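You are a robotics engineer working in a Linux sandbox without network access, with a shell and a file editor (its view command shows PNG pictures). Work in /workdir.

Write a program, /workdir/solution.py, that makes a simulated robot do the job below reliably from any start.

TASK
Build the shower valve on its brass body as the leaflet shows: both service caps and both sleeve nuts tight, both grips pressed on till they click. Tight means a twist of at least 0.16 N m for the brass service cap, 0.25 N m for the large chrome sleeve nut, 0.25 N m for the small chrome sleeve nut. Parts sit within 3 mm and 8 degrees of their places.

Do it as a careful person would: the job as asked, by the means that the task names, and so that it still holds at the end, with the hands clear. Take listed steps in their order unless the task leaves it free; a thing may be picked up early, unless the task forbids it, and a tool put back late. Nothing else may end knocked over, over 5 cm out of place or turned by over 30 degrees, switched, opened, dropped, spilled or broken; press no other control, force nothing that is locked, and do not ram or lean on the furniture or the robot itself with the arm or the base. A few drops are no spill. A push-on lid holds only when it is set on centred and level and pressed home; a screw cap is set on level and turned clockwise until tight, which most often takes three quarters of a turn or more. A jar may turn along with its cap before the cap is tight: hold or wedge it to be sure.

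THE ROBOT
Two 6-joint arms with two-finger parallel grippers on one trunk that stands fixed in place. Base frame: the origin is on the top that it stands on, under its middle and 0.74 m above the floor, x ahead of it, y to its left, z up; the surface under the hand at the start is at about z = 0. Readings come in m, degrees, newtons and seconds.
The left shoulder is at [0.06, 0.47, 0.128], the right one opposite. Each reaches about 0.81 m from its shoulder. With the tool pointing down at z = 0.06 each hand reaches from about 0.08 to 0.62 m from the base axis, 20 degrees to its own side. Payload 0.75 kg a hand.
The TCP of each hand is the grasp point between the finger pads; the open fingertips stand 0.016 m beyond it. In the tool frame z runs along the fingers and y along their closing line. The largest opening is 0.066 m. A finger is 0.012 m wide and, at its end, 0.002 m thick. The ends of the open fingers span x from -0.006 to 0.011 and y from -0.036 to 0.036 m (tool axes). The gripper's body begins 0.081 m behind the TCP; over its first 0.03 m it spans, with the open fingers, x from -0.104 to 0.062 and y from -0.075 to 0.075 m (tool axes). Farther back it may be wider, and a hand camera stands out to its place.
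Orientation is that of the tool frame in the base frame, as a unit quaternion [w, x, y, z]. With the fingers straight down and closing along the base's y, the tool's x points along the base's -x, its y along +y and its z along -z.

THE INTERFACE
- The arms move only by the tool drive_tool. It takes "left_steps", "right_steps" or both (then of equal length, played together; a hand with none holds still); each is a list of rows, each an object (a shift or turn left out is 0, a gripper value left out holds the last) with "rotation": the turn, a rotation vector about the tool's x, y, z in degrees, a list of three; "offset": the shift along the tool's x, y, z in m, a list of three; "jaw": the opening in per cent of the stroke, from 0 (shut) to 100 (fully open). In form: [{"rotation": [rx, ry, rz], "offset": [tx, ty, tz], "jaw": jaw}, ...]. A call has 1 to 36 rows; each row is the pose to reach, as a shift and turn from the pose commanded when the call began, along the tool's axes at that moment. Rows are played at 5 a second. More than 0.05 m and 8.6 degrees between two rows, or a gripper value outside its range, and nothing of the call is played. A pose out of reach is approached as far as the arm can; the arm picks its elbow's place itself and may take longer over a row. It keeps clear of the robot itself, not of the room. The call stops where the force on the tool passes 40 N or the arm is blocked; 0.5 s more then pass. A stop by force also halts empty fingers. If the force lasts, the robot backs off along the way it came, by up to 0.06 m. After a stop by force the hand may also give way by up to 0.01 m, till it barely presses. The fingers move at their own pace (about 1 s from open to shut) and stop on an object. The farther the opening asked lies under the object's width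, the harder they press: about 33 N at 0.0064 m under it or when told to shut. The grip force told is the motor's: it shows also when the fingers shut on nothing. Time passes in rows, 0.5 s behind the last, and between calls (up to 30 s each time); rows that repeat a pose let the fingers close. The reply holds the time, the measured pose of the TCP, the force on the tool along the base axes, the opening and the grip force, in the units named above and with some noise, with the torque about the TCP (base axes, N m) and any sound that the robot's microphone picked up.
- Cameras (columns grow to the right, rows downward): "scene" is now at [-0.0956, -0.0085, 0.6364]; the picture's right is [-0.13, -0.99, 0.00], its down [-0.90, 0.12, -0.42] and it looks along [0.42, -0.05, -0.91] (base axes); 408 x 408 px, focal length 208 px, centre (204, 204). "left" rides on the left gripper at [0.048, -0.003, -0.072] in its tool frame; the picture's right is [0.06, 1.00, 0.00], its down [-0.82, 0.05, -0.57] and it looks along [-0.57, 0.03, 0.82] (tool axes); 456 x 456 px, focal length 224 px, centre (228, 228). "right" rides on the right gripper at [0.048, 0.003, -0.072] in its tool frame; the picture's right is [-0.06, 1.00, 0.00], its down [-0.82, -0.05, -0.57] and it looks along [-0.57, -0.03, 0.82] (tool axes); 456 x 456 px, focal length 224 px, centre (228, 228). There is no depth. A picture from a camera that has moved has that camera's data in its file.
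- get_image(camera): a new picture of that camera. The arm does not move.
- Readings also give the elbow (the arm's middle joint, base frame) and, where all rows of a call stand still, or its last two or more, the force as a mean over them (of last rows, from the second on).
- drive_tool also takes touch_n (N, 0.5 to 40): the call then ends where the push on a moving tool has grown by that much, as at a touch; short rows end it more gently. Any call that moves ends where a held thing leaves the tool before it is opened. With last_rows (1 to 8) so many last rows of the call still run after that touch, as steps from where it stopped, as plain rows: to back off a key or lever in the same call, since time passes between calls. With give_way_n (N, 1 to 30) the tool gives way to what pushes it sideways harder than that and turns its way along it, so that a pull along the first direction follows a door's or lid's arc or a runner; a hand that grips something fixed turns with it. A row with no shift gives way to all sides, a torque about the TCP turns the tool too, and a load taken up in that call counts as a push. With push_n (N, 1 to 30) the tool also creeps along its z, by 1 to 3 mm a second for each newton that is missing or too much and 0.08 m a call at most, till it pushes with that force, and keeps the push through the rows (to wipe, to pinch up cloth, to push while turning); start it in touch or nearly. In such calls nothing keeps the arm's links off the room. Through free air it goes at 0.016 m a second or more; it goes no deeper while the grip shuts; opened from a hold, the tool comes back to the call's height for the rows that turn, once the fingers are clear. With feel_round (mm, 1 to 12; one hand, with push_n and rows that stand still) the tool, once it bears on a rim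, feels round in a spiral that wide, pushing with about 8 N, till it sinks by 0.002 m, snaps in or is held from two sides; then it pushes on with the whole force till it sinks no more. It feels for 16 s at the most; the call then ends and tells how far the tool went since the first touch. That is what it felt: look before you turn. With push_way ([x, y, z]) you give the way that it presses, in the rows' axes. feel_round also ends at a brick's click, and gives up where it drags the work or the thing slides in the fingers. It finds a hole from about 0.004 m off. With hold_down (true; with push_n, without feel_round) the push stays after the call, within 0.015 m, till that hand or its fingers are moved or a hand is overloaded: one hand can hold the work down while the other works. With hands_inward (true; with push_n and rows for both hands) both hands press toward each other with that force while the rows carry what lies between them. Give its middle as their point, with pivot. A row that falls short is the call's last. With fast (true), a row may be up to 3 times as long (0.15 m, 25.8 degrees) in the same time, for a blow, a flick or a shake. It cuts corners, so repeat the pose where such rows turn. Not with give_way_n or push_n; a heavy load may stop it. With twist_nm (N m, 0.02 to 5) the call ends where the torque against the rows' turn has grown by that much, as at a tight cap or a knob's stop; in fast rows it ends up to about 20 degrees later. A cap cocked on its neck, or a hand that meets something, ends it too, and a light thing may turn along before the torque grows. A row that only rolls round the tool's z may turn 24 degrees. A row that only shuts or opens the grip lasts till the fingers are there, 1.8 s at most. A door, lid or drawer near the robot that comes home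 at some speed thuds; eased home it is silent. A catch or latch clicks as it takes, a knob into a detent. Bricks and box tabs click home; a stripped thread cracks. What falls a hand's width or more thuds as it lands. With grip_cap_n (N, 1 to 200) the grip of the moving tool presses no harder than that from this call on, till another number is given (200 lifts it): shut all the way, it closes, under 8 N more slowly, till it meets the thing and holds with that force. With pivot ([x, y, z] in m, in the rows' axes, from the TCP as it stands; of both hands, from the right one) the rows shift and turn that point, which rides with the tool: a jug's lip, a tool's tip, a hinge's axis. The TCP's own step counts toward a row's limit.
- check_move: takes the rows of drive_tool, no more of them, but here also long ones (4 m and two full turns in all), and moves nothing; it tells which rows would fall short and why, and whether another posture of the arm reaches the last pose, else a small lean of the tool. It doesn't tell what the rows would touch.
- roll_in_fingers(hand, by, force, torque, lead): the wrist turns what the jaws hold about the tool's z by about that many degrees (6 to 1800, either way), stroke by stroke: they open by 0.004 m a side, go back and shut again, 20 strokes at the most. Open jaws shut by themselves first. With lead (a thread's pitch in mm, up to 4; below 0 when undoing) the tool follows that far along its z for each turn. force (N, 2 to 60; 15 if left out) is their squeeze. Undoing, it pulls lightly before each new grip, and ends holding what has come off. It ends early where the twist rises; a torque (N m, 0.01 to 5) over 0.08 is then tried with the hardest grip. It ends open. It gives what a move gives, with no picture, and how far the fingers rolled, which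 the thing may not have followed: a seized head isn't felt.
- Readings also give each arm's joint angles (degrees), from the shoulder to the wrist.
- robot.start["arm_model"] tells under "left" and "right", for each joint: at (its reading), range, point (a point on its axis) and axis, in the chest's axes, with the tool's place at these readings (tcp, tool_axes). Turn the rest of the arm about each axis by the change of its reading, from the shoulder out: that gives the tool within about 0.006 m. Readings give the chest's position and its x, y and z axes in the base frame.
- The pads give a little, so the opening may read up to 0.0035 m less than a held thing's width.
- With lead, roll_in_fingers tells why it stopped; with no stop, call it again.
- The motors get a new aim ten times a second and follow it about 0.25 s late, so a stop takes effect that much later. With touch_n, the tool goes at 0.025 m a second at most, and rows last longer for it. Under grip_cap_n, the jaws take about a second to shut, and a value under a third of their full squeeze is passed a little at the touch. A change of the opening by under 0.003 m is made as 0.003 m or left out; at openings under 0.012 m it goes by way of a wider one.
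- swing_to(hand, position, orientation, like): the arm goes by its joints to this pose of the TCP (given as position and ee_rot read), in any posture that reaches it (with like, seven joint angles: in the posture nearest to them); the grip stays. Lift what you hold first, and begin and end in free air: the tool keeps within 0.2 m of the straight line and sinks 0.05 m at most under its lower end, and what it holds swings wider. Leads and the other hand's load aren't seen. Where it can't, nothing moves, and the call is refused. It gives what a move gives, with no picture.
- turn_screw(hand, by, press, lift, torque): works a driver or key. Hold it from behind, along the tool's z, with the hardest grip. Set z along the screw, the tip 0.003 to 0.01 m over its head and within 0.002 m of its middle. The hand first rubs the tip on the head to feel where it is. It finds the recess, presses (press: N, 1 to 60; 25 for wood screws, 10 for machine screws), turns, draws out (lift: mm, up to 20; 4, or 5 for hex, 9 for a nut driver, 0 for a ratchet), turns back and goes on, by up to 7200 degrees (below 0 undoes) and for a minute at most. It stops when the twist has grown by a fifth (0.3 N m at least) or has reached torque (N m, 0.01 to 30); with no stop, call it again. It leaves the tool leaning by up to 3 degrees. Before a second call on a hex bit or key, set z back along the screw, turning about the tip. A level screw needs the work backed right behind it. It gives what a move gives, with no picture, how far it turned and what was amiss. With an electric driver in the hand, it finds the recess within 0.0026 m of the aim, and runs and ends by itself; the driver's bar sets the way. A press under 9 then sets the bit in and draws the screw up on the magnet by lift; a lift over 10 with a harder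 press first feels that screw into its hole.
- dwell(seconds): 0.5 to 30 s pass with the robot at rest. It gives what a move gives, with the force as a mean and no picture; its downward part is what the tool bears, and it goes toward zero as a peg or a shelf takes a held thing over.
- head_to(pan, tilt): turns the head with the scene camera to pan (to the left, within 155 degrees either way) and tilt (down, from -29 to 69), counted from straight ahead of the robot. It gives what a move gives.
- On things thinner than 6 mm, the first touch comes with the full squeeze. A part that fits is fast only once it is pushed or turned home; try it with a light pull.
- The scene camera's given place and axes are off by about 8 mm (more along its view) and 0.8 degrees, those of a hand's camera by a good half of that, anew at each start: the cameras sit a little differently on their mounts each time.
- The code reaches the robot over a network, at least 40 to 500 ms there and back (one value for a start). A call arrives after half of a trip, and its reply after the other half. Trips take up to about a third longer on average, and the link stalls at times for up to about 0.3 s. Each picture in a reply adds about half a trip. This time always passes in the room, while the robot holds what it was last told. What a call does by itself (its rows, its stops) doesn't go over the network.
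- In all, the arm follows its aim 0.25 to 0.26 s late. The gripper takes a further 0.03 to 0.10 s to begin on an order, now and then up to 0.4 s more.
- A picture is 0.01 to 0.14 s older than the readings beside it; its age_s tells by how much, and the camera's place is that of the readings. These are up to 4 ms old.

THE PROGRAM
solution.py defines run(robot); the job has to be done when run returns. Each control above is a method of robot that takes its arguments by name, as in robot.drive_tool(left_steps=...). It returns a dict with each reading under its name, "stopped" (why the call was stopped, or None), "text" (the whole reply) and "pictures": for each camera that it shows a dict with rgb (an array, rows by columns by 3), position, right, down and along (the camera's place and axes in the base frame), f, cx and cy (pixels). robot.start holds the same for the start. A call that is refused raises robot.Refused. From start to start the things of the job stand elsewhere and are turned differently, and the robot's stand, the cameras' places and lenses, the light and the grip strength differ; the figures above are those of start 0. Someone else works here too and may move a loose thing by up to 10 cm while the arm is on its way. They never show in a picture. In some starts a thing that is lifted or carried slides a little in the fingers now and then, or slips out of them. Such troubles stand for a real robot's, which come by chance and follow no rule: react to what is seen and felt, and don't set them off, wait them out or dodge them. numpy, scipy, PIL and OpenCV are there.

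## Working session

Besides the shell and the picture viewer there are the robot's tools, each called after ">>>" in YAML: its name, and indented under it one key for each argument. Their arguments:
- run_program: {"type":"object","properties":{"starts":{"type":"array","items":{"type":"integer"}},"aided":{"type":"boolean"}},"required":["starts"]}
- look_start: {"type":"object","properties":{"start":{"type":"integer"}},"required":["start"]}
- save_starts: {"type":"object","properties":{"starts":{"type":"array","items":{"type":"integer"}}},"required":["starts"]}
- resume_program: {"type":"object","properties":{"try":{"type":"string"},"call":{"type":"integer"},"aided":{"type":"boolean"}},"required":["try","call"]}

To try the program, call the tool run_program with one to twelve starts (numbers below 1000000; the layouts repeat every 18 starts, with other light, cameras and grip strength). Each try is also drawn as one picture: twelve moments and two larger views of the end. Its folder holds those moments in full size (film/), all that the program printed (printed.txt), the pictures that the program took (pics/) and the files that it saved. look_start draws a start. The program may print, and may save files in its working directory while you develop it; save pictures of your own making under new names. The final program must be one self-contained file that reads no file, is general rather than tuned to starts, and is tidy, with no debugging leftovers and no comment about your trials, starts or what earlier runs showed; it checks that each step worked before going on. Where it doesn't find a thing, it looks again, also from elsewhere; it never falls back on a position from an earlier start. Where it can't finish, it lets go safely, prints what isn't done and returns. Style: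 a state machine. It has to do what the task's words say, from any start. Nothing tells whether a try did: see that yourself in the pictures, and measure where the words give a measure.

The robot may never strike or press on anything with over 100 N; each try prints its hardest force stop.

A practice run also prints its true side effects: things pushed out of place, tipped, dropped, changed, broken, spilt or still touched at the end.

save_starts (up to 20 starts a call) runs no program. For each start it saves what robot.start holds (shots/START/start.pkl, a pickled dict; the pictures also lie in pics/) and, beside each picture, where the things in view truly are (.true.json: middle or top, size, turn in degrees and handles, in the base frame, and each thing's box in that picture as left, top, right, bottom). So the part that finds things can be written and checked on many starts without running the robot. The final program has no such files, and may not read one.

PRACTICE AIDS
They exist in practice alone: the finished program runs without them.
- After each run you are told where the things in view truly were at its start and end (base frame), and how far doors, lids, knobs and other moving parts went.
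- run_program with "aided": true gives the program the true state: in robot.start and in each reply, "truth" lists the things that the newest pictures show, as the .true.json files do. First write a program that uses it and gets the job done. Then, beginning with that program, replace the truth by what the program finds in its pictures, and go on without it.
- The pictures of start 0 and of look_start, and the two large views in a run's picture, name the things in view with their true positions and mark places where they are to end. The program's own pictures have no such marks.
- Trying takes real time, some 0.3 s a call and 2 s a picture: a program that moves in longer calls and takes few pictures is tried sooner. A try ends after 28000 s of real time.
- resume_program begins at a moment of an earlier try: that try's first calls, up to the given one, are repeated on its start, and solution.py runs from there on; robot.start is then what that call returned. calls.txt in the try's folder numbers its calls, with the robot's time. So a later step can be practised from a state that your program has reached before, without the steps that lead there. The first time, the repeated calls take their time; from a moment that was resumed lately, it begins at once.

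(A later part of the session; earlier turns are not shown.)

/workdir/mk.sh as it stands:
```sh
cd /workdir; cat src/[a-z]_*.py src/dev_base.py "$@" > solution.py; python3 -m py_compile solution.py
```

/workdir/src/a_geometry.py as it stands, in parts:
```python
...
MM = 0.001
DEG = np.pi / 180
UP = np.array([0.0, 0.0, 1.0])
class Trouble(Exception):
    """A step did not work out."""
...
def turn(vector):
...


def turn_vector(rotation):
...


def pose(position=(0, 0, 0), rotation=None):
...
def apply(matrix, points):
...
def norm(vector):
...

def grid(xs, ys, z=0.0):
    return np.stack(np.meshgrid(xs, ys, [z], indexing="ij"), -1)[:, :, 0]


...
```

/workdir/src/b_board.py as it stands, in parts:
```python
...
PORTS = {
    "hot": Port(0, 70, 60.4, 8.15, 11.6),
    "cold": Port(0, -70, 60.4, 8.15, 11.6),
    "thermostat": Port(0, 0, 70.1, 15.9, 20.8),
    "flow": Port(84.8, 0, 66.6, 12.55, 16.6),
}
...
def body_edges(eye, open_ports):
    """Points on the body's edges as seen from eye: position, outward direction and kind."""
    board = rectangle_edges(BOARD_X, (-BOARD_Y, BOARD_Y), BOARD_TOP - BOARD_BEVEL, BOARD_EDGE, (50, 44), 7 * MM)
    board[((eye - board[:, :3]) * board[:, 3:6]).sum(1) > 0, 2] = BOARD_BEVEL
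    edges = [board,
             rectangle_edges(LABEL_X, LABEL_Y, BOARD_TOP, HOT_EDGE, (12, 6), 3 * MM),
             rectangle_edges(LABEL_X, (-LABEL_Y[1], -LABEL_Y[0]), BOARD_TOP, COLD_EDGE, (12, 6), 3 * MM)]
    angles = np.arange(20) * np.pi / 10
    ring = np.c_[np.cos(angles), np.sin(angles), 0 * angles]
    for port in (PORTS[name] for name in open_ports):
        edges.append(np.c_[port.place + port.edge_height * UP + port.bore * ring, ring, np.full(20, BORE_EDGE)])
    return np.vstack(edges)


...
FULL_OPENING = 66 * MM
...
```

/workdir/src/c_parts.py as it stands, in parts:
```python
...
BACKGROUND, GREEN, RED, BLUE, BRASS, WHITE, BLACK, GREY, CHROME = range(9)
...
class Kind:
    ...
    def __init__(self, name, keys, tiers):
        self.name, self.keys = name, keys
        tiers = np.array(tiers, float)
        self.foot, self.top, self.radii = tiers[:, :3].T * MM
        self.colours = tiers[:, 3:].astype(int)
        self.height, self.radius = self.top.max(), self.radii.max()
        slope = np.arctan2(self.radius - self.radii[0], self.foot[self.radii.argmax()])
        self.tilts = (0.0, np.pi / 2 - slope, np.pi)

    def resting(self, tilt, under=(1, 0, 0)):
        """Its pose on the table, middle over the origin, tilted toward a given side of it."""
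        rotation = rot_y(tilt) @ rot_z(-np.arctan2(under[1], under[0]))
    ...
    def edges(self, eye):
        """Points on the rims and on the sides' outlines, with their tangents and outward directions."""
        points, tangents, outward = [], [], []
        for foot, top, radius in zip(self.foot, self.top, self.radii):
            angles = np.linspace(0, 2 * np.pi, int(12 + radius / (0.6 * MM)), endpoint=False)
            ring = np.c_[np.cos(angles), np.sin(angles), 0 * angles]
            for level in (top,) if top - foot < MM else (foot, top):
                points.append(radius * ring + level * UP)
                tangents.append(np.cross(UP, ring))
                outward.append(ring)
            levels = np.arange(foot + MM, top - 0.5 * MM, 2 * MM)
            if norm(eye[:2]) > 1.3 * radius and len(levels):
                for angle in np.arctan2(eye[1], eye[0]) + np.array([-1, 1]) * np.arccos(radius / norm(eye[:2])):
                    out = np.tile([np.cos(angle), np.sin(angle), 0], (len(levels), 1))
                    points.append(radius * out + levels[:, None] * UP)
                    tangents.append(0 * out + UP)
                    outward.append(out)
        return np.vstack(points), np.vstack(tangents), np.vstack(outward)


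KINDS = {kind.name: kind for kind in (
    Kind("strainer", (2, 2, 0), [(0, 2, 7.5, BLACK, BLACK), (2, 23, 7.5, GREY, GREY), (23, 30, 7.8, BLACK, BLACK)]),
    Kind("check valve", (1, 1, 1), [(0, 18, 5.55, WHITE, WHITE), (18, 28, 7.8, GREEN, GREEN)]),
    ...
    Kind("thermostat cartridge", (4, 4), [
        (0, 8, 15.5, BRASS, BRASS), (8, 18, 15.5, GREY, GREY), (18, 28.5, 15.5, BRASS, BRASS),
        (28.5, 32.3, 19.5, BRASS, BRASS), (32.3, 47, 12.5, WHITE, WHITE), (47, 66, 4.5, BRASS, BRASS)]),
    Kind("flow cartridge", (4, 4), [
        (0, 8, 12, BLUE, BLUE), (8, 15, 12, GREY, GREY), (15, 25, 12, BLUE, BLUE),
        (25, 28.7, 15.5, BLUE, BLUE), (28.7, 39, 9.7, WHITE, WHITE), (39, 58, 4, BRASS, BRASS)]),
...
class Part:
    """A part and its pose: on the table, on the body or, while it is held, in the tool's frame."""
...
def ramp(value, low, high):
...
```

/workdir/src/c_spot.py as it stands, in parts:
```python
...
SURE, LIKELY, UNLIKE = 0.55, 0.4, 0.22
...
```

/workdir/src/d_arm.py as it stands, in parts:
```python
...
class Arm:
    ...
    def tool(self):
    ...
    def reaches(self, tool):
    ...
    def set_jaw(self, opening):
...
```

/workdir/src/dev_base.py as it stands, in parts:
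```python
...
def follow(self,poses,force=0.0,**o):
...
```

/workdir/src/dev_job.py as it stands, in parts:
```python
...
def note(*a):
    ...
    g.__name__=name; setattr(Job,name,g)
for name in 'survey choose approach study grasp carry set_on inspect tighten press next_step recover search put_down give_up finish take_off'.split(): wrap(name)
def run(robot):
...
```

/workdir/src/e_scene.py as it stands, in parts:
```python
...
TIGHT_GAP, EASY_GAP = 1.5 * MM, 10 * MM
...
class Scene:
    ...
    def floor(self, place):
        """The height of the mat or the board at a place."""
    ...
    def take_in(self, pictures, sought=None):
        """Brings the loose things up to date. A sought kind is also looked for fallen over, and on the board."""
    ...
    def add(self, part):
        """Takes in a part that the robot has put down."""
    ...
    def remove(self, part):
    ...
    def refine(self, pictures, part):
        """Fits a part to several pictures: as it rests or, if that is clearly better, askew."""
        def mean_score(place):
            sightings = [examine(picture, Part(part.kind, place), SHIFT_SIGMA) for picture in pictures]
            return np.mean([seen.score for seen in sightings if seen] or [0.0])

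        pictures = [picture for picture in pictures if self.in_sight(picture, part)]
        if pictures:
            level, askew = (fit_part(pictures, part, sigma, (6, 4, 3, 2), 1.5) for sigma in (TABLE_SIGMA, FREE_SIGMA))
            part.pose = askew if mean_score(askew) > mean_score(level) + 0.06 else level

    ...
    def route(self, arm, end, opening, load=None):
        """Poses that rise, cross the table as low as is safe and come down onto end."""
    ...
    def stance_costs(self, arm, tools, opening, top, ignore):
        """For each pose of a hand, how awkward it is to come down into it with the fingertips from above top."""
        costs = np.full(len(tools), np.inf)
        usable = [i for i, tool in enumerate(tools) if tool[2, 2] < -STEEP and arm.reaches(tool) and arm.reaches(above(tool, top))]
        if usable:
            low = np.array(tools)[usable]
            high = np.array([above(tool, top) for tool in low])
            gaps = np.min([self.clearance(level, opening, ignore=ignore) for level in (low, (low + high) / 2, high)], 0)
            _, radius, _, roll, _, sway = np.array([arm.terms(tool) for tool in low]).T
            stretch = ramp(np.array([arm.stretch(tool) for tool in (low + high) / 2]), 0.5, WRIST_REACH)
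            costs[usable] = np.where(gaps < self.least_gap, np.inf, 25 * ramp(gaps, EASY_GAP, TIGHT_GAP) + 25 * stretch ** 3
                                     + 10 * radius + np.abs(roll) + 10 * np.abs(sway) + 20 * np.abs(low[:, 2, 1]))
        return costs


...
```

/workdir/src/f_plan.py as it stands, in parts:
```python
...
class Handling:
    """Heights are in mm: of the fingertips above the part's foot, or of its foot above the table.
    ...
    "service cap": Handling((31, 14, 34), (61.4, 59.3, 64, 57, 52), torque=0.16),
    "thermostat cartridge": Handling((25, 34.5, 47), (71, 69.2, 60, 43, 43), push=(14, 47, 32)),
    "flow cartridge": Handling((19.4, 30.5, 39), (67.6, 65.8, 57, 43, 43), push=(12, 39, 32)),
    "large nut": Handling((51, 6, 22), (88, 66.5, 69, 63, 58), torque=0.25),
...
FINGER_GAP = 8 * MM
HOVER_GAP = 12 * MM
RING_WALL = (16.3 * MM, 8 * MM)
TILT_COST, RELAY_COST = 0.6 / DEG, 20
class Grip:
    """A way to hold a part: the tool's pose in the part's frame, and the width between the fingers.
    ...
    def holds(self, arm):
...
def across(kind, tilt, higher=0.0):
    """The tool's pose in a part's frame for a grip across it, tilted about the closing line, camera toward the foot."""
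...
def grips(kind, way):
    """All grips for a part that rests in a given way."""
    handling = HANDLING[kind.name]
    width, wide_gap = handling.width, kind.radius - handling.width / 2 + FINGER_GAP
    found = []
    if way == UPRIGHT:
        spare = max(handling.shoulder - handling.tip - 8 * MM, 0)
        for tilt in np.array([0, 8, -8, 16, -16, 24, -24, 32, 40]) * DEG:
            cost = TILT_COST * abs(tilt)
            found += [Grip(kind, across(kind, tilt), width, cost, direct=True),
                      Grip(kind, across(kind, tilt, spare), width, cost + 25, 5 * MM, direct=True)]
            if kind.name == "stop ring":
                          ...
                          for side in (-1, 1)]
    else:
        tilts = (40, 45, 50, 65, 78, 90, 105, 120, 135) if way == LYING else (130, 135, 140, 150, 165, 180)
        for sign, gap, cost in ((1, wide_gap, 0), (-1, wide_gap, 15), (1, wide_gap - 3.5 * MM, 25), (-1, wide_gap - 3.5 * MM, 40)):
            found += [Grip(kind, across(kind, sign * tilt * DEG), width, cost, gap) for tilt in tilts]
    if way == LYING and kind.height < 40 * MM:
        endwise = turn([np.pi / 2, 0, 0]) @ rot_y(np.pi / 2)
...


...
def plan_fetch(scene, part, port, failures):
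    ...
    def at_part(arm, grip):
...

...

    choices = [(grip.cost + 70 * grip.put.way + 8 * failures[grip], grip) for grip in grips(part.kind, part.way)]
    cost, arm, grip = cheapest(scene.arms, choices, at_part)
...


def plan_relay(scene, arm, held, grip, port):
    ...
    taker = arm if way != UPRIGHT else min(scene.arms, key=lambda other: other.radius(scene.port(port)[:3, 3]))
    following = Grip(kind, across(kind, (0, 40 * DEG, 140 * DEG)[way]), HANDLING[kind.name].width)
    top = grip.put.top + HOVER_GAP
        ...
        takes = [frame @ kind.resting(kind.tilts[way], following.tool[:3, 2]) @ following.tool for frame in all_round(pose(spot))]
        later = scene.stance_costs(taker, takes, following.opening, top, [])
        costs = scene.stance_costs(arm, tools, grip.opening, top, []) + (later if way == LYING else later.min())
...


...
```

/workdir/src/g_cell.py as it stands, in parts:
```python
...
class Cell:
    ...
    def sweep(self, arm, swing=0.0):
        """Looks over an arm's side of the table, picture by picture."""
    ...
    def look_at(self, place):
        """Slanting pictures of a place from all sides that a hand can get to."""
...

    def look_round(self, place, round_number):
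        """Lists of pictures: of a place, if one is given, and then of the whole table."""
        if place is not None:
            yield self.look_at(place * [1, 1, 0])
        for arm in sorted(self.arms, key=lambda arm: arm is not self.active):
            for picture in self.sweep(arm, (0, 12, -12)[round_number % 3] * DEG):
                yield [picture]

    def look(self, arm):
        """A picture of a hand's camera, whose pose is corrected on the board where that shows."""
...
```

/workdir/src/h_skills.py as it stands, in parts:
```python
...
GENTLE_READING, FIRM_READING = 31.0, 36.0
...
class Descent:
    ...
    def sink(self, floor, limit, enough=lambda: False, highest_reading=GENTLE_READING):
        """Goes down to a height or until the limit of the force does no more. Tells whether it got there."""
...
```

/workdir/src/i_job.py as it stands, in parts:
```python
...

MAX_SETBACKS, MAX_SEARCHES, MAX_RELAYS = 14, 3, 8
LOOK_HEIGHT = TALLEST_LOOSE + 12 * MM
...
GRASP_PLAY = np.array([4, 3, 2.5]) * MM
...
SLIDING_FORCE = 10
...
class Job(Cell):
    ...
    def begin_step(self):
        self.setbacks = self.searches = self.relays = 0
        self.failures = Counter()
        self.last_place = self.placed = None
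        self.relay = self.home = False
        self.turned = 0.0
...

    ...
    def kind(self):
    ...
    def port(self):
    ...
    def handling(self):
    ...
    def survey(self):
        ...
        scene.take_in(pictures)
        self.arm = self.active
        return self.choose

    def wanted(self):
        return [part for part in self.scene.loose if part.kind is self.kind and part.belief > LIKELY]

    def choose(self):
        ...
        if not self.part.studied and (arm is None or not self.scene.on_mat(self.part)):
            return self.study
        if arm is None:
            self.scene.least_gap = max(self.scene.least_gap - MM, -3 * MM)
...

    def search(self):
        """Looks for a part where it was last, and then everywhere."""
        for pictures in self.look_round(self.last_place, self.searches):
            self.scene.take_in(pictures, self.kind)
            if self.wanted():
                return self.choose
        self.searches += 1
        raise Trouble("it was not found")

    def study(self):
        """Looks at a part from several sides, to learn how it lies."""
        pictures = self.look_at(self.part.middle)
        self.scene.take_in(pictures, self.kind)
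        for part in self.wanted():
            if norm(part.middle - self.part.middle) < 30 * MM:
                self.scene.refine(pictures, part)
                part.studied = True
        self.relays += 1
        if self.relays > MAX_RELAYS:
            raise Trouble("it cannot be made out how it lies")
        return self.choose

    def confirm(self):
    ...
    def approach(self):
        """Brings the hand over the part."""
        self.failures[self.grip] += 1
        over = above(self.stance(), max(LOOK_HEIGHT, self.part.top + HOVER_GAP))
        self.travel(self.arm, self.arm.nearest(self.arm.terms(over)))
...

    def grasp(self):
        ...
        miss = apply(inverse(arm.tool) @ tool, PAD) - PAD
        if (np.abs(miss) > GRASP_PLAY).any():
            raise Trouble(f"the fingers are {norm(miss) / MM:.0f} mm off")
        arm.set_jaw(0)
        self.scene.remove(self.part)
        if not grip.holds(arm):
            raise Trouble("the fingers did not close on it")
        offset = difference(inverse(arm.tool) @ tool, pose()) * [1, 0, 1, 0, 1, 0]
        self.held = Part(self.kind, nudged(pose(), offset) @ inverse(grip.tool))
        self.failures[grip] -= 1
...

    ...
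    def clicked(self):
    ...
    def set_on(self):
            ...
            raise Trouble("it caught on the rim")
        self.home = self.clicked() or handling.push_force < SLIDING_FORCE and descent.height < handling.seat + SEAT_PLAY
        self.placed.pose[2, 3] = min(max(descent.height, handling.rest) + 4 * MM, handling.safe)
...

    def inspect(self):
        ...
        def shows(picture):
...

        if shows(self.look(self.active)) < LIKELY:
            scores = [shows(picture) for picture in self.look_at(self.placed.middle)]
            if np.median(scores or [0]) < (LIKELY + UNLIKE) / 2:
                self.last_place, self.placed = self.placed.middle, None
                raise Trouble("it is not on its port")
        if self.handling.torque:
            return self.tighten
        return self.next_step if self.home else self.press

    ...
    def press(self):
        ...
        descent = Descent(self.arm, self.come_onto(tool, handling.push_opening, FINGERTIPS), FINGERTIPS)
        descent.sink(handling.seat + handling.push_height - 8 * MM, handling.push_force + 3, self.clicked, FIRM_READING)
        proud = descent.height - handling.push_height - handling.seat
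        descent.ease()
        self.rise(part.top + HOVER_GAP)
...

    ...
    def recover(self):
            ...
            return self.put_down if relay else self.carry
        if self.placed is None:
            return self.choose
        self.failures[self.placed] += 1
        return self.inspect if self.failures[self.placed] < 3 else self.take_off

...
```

```bash
cd /workdir && python3 - <<'E'
import re
def sub(path,a,b,n=1):
    s=open(path).read(); assert s.count(a)>=1,(path,a); open(path,'w').write(s.replace(a,b) if n==0 else s.replace(a,b,n))
# inspect
sub('src/i_job.py','''        if shows(self.look(self.active)) < LIKELY:
            scores = [shows(picture) for picture in self.look_at(self.placed.middle)]
            if np.median(scores or [0]) < (LIKELY + UNLIKE) / 2:
                self.last_place, self.placed = self.placed.middle, None
                raise Trouble("it is not on its port")
''','''        if shows(self.look(self.active)) < LIKELY:
            scores = sorted(shows(picture) for picture in self.look_at(self.placed.middle))
            if np.mean(scores[-2:] or [0]) < (-UNLIKE if self.felt else (LIKELY + UNLIKE) / 2):
                self.last_place, self.placed = self.placed.middle, None
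                print(f"{self.kind.name}: it is not on its port")
                return self.search
''')
sub('src/i_job.py','self.relay = self.home = False','self.relay = self.felt = self.home = False')
sub('src/i_job.py','''        self.home = self.clicked() or handling.push_force''','''        self.felt = True
        self.home = self.clicked() or handling.push_force''')
sub('src/i_job.py','''        arm = self.active
        if self.arm is None:
            return self.survey
        holding = self.held is not None and self.grip.holds(self.arm)
        if self.held is not None and not holding:
''','''        arm, self.felt = self.active, False
        if self.arm is None:
            return self.survey
        holding = self.held is not None and self.grip.holds(self.arm)
        lost = self.held is not None and not holding
        if lost:
''')
sub('src/i_job.py','''        if self.placed is None:
            return self.choose
        self.failures''','''        if self.placed is None:
            return self.search if lost else self.choose
        self.failures''')
# search / study
sub('src/i_job.py','''        for pictures in self.look_round(self.last_place, self.searches):
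            self.scene.take_in(pictures, self.kind)
            if self.wanted():
                return self.choose
        self.searches += 1
        raise Trouble("it was not found")

    def study(self):
        """Looks at a part from several sides, to learn how it lies."""
        pictures = self.look_at(self.part.middle)
        self.scene.take_in(pictures, self.kind)
        for part in self.wanted():
            if norm(part.middle - self.part.middle) < 30 * MM:
                self.scene.refine(pictures, part)
                part.studied = True
        self.relays += 1
        if self.relays > MAX_RELAYS:
            raise Trouble("it cannot be made out how it lies")
        return self.choose
''','''        if self.last_place is not None:
            self.study(self.last_place * [1, 1, 0])
        pictures = self.look_round(self.searches)
        while not self.wanted():
            picture = next(pictures, None)
            if picture is None:
                self.searches += 1
                raise Trouble("it was not found")
            self.scene.take_in([picture], self.kind)
        return self.choose

    def study(self, place):
        """Looks at a place from several sides, to learn what lies there and how."""
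        self.detour()
        pictures = self.look_at(place)
        self.scene.take_in(pictures, self.kind)
        for part in self.wanted():
            if norm((part.middle - place)[:2]) < 50 * MM:
                self.scene.refine(pictures, part)
                part.studied = True

    def detour(self):
        self.detours += 1
        if self.detours > MAX_DETOURS:
            raise Trouble("it has taken too many looks and moves")
''')
sub('src/i_job.py','''            return self.study
''','''            self.study(self.part.middle)
            return self.choose
''')
sub('src/i_job.py','''        self.relays += 1
        if self.relays > MAX_RELAYS:
            raise Trouble("it has been put down too often")
''','''        self.detour()
''')
sub('src/i_job.py','self.searches = self.relays = 0','self.searches = self.detours = 0')
sub('src/i_job.py','MAX_SETBACKS, MAX_SEARCHES, MAX_RELAYS = 14, 3, 8','MAX_SETBACKS, MAX_SEARCHES, MAX_DETOURS = 25, 3, 30')
sub('src/g_cell.py','''    def look_round(self, place, round_number):
        """Lists of pictures: of a place, if one is given, and then of the whole table."""
        if place is not None:
            yield self.look_at(place * [1, 1, 0])
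        for arm in sorted(self.arms, key=lambda arm: arm is not self.active):
            for picture in self.sweep(arm, (0, 12, -12)[round_number % 3] * DEG):
                yield [picture]
''','''    def look_round(self, round_number):
        """Pictures of the whole table, from other places in each round."""
        for arm in sorted(self.arms, key=lambda arm: arm is not self.active):
            yield from self.sweep(arm, (0, 12, -12)[round_number % 3] * DEG)
''')
sub('src/i_job.py','''        self.scene.remove(self.part)
        if not grip.holds(arm):
            raise Trouble("the fingers did not close on it")
''','''        if not grip.holds(arm):
            raise Trouble("the fingers did not close on it")
        self.scene.remove(self.part)
''')
# refine
sub('src/e_scene.py','''            part.pose = askew if mean_score(askew) > mean_score(level) + 0.06 else level''','''            possible = Part(part.kind, askew).bottom > self.floor(part.middle) - 1.5 * MM
            part.pose = askew if possible and mean_score(askew) > mean_score(level) + 0.1 else level''')
E
grep -n "def bottom" -B6 -A10 src/c_parts.py
```

```text
113-
114-    @property
115-    def top(self):
116-        return self.outline()[:, 2].max()
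117-
118-    @property
119:    def bottom(self):
120-        return self.outline()[:, 2].min()
121-
122-    def outline(self):
123-        angles = np.arange(8) * np.pi / 4
124-        rim = self.kind.radius * np.c_[np.cos(angles), np.sin(angles), 0 * angles]
125-        return apply(self.pose, np.vstack([rim, rim + self.kind.height * UP]))
126-
127-    def cast(self, eye, rays):
128-        """The colours and distances that rays from eye meet. Chrome is white where it mirrors what is above."""
129-        kind, eye, rays = self.kind, apply(inverse(self.pose), eye), rays @ self.pose[:3, :3]
```

```bash
cd /workdir && cat > ed.py <<'E'
def sub(path,a,b,n=1):
    path=path if '/' in path else 'src/'+path
    s=open(path).read(); assert s.count(a)>=1,(path,a); open(path,'w').write(s.replace(a,b) if n==0 else s.replace(a,b,n))
E
python3 - <<'E'
from ed import sub
sub('c_parts.py','''        angles = np.arange(8) * np.pi / 4
        rim = self.kind.radius * np.c_[np.cos(angles), np.sin(angles), 0 * angles]
        return apply(self.pose, np.vstack([rim, rim + self.kind.height * UP]))
''','''        return apply(self.pose, self.kind.rims)
''')
sub('c_parts.py','''        self.tilts = (0.0, np.pi / 2 - slope, np.pi)
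''','''        self.tilts = (0.0, np.pi / 2 - slope, np.pi)
        self.rims = np.vstack([radius * circle(16) + level * UP for foot, top, radius in zip(self.foot, self.top, self.radii)
                               for level in (foot, top) if top - foot > 0.1 * MM])
''')
sub('c_parts.py','''            angles = np.linspace(0, 2 * np.pi, int(12 + radius / (0.6 * MM)), endpoint=False)
            ring = np.c_[np.cos(angles), np.sin(angles), 0 * angles]
''','''            ring = circle(int(12 + radius / (0.6 * MM)))
''')
sub('b_board.py','''    angles = np.arange(20) * np.pi / 10
    ring = np.c_[np.cos(angles), np.sin(angles), 0 * angles]
''','''    ring = circle(20)
''')
sub('a_geometry.py','''def grid(xs''','''def circle(count):
    angles = np.linspace(0, 2 * np.pi, count, endpoint=False)
    return np.c_[np.cos(angles), np.sin(angles), 0 * angles]


def grid(xs''')
sub('f_plan.py','(0, 40 * DEG, 140 * DEG)[way]','(0, 50 * DEG, 140 * DEG)[way]')
sub('f_plan.py','later = scene.stance_costs(taker, takes, following.opening, top, [])','later = np.minimum(scene.stance_costs(taker, takes, following.opening, top, []), 60)')
sub('f_plan.py','''        for sign, gap, cost in ((1, wide_gap, 0), (-1, wide_gap, 15), (1, wide_gap - 3.5 * MM, 25), (-1, wide_gap - 3.5 * MM, 40)):
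            found += [Grip(kind, across(kind, sign * tilt * DEG), width, cost, gap) for tilt in tilts]
''','''        found += [Grip(kind, across(kind, sign * tilt * DEG), width, cost + 15 * (sign < 0), kind.radius - width / 2 + gap)
                  for tilt in tilts for sign in (1, -1) for gap, cost in GAP_COSTS]
''')
sub('f_plan.py','''    width, wide_gap = handling.width, kind.radius - handling.width / 2 + FINGER_GAP
    found = []
''','''    width, found = handling.width, []
''')
sub('f_plan.py','''HOVER_GAP = 12 * MM
''','''GAP_COSTS = ((FINGER_GAP, 0), (5 * MM, 12), (3 * MM, 30))
HOVER_GAP = 12 * MM
''')
sub('f_plan.py','8 * failures[grip], grip)','10 * (failures[grip] + failures[grip.opening]), grip)')
sub('i_job.py','''        self.failures[self.grip] += 1
        over =''','''        self.failures[self.grip] += 1
        over =''')
sub('i_job.py','''        if (np.abs(miss) > GRASP_PLAY).any():
''','''        if (np.abs(miss) > GRASP_PLAY).any():
            self.failures[grip.opening] += 1
''')
sub('f_plan.py','Handling((25, 34.5, 47)','Handling((25, 35.5, 47)')
sub('f_plan.py','Handling((19.4, 30.5, 39)','Handling((19.4, 31.3, 39)')
sub('e_scene.py','''            costs[usable] = np.where(gaps < self.least_gap, np.inf, 25 * ramp(gaps, EASY_GAP, TIGHT_GAP) + 25 * stretch ** 3
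                                     + 10 * radius + np.abs(roll) + 10 * np.abs(sway) + 20 * np.abs(low[:, 2, 1]))''',
'''            squeeze = 25 * ramp(gaps, EASY_GAP, TIGHT_GAP) + 12 * np.maximum(4 - gaps / MM, 0)
            costs[usable] = np.where(gaps < self.least_gap, np.inf, squeeze + 25 * stretch ** 3
                                     + 10 * radius + np.abs(roll) + 10 * np.abs(sway) + 20 * np.abs(low[:, 2, 1]))''')
E
cat t7.py
```

```text
exec(open('/workdir/lib.py').read())
import re
L=pickle.load(open('layouts.pkl','rb'))
for n in range(18):
    r=FakeRobot(n); arms=[Arm(r,'left'),Arm(r,'right')]; sc=Scene(arms)
    pic=Picture(r.start['pictures']['scene']); b=locate_board(pic)
    if b is None: print(n,'no board'); continue
    sc.body=b
    for t in L[n]:
        k=kind_of(t); c=np.array(t['centre'])*[1,1,0]
        if k: sc.loose.append(Part(k,pose(c)))
        elif 'holder' in t['name']: sc.holder=pose(c,rot_z(t['yaw']*DEG))
        else: sc.leaflet=pose(c,rot_z((t['yaw']+90)*DEG))@pose([-0.097,0,0])
    out=[]; t0=time.time()
    for name,port in LEAFLET_STEPS:
        c=[p for p in sc.loose if p.kind.name==name]
        if c:
            plans=[(plan_fetch(sc,p,port,Counter()),p) for p in c]; (cost,arm,grip,relay),p=min(plans,key=lambda x:x[0][0])
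            out.append(f'{name[:2]}{name.split()[-1][0]}:'+(f'{arm.side[0]}{np.degrees(np.arctan2(grip.tool[0,2],-grip.tool[2,2])):.0f}/{cost:.0f}{"R" if relay else ""}' if arm else 'NONE'))
            sc.loose.remove(p)
        sc.stacks[port].append(Part(KINDS[name],raised(sc.port(port),HANDLING[name].seat)))
    print(n,b[:2,3],' '.join(out),f'{time.time()-t0:.0f}s')
```

```bash
cd /workdir && python3 - <<'E'
from ed import sub
sub('c_parts.py','(2, 23, 7.5, GREY, GREY), (23, 30, 7.8','(2, 24, 7.5, CHROME, CHROME), (24, 30, 7.8')
sub('c_parts.py','(8, 18, 15.5, GREY, GREY)','(8, 18, 15.5, CHROME, CHROME)')
sub('c_parts.py','(8, 15, 12, GREY, GREY)','(8, 15, 12, CHROME, CHROME)')
sub('i_job.py','''        descent.sink(handling.seat + handling.push_height - 8 * MM, handling.push_force + 3, self.clicked, FIRM_READING)
        proud = descent.height - handling.push_height - handling.seat
''','''        seated = handling.seat + handling.push_height

        def firmly_seated():
            return descent.height < seated + MM and descent.force > SLIDING_FORCE

        descent.sink(seated - 8 * MM, handling.push_force + 3, self.clicked if handling.clicks else firmly_seated, FIRM_READING)
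        proud = descent.height - seated
''')
sub('dev_job.py',"'survey choose approach study grasp","'survey choose approach grasp")
E
cat > src/dev_drop.py <<'E'
# dev: lets go of the part in mid-carry on some steps, to practise the recovery
import random
SEED=int(os.getcwd().split('start')[-1].split('_')[0]) if 'start' in os.getcwd() else 0
RND=random.Random(SEED); DROPPED=set()
_travel=Cell.travel
def travel(self,arm,end,load=None,jaw=FULL_OPENING):
    i=13-len(self.steps)
    if load is not None and (i+SEED)%EVERY==0 and i not in DROPPED:
        DROPPED.add(i); arm.trim[:]=0
        poses=self.scene.route(arm,end,arm.opening,load)
        far=[k for k,p in enumerate(poses) if min(norm((p[:3,3]-self.scene.port(n)[:3,3])[:2]) for n in PORTS)>0.06 and k>=2] or [1]
        k=RND.choice(far); real=ROBOT.drive_tool
        def drive(**kw):
            for row in kw[arm.side+'_steps'][k:]: row['jaw']=min(100,100*(arm.opening+0.02)/FULL_OPENING)
            return real(**kw)
        ROBOT.drive_tool=drive
        tilt=turn(np.array([RND.uniform(-1,1),RND.uniform(-1,1),0])*14*DEG)
        ps=[pose(p[:3,3],turn(turn_vector(tilt)*min(1,n/3))@p[:3,:3]) for n,p in enumerate(poses[:k+3])]
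        try: arm.follow([p if arm.reaches(p) else q for p,q in zip(ps,poses)])
        finally: del ROBOT.drive_tool
        arm.set_jaw(0); note('FORCED DROP',self.kind.name,(arm.tool[:3,3]/MM).round())
        raise Trouble('forced drop')
    return _travel(self,arm,end,load,jaw)
Cell.travel=travel
EVERY=3
E
python3 t7.py 2>&1 | cut -c1-220; python3 t22.py runs/026_start16 runs/026_start7 runs/025_start13 | cut -c1-260
```

```text
0 [0.26 0.  ] sts:l0/16 sts:r16/26 chv:l0/13 sec:l0/13 sec:l16/32 thc:r0/20 flc:r16/23 lan:r0/17 smn:l16/30 str:l0/20 teg:r8/19 flg:r16/25 13s
1 [0.29 0.05] sts:l0/12 sts:l8/23 chv:l0/12 chv:l8/24 sec:l0/10 sec:l8/26 thc:r24/32 flc:l16/27 lan:r24/33 smn:l8/21 str:l0/13 teg:r24/31 flg:r24/41 13s
2 [0.25 0.  ] sts:l0/12 sts:l16/29 chv:l0/12 sec:l0/11 sec:l16/30 thc:l8/23 flc:r16/23 lan:r0/19 smn:r16/25 str:l0/17 teg:r8/20 flg:r16/24 11s
3 [0.31 0.06] sts:l0/11 sts:l8/23 chv:l0/13 chv:l16/26 sec:l0/12 sec:l16/26 thc:r24/32 flc:r32/42 lan:r24/30 smn:r0/40R str:l0/15 teg:r24/33 flg:r0/43R 12s
4 [0.33 0.04] sts:l0/17 sts:r32/41 chv:l0/12 chv:r16/28 sec:l0/13 sec:l16/30 thc:r24/34 flc:r32/40 lan:r24/31 smn:r32/43 str:l8/21 teg:r24/33 flg:l24/34 16s
5 [ 0.19 -0.01] chv:l0/13 chv:l16/27 sec:l0/11 sec:l16/27 thc:l8/21 flc:l8/23 lan:r0/13 smn:r0/18 str:l0/13 teg:r0/15 flg:r8/19 12s
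6 [0.26 0.1 ] sts:l0/11 sts:l0/14 chv:l0/11 sec:l0/10 sec:l0/15 thc:r0/32R flc:r0/34R lan:r0/32R smn:r-8/41R str:l16/32 teg:r0/33R flg:r0/31R 12s
7 [0.32 0.05] sts:l0/13 chv:l0/12 sec:l0/13 sec:l16/26 thc:r24/32 flc:r32/40 lan:r24/32 smn:r24/42 teg:r24/33 flg:r32/45 10s
8 [0.3  0.14] sts:l0/10 sts:l0/14 chv:l8/19 chv:l8/22 sec:l0/10 sec:l0/14 thc:r0/32R flc:r0/32R lan:l8/23 smn:l24/35 str:l0/12 teg:l32/36 flg:r0/33R 13s
9 [0.29 0.03] sts:l0/11 sts:l16/25 chv:l0/12 sec:l0/12 sec:l16/27 thc:r16/26 flc:l32/39 lan:r16/27 smn:r24/38 str:l0/16 teg:r-16/31 flg:r24/38 12s
10 [ 0.25 -0.1 ] sts:l8/23 sts:l0/32R chv:l8/24 sec:l8/22 sec:r16/25 thc:r0/12 flc:r0/14 lan:r0/11 smn:r0/12 str:l0/33R teg:r16/26 flg:r0/11 14s
11 [0.32 0.05] sts:l0/14 chv:l16/28 sec:l0/13 sec:l16/27 thc:r24/31 flc:r32/43 lan:r24/33 smn:r32/44 str:l0/16 teg:l0/23 flg:r0/44R 11s
12 [ 0.29 -0.05] sts:l0/17 sts:r-16/37 sec:l0/17 sec:l0/34R thc:r0/12 flc:r8/21 lan:r0/14 smn:r8/36 str:l24/29 teg:r0/13 flg:r8/20 14s
13 [ 0.2  -0.04] sts:l8/25 chv:l0/14 sec:l0/11 sec:l0/32R thc:r0/13 flc:r0/13 lan:r0/12 smn:r0/12 str:l8/23 teg:r0/15 flg:r0/15 11s
14 [ 0.26 -0.01] sts:l0/13 sts:l24/31 chv:l0/15 sec:l0/15 sec:l-24/44 thc:r0/16 flc:r8/24 lan:r0/15 smn:r8/24 str:l-8/24 teg:r0/18 flg:r16/25 15s
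15 [0.26 0.01] sts:l0/12 sts:r8/21 chv:l0/12 sec:l0/12 sec:l16/30 thc:r8/19 flc:r16/27 lan:r8/21 smn:r16/25 str:l0/19 teg:r8/20 flg:r16/27 12s
16 [0.3  0.05] sts:l0/13 chv:l0/12 chv:l16/25 sec:l0/11 sec:l16/26 thc:l8/23 flc:r32/40 lan:r24/29 smn:r0/42R str:l0/12 teg:r24/31 flg:r0/41R 13s
17 [ 0.3  -0.05] sts:l0/19 sts:r24/47 chv:l0/20 sec:l0/18 sec:l0/33R thc:r0/12 flc:r8/21 lan:r0/14 smn:r8/20 str:r0/17 teg:r0/14 flg:r8/22 15s
026_start16 14 13 9s temp0.84 smal0.79 larg0.75 serv0.71 flow0.71 flow0.67 stra0.66 stop0.63 chec0.60 chec0.57 stra0.55 serv0.55 ther0.49 | ['straine 0.26']
026_start7 14 13 8s temp0.85 smal0.84 larg0.83 stra0.75 serv0.74 flow0.73 stra0.72 chec0.70 ther0.68 flow0.65 chec0.61 stop0.57 serv0.57 | ['straine 0.32']
025_start13 14 13 8s smal0.80 larg0.78 flow0.77 temp0.72 ther0.71 serv0.71 serv0.69 flow0.67 chec0.67 stra0.62 stop0.62 stra0.57 chec0.56 | ['straine 0.33', 'straine 0.28', 'straine 0.25']
```

```bash
cd /workdir && sh mk.sh src/dev_job.py src/dev_drop.py
```

```text
(no output)
```

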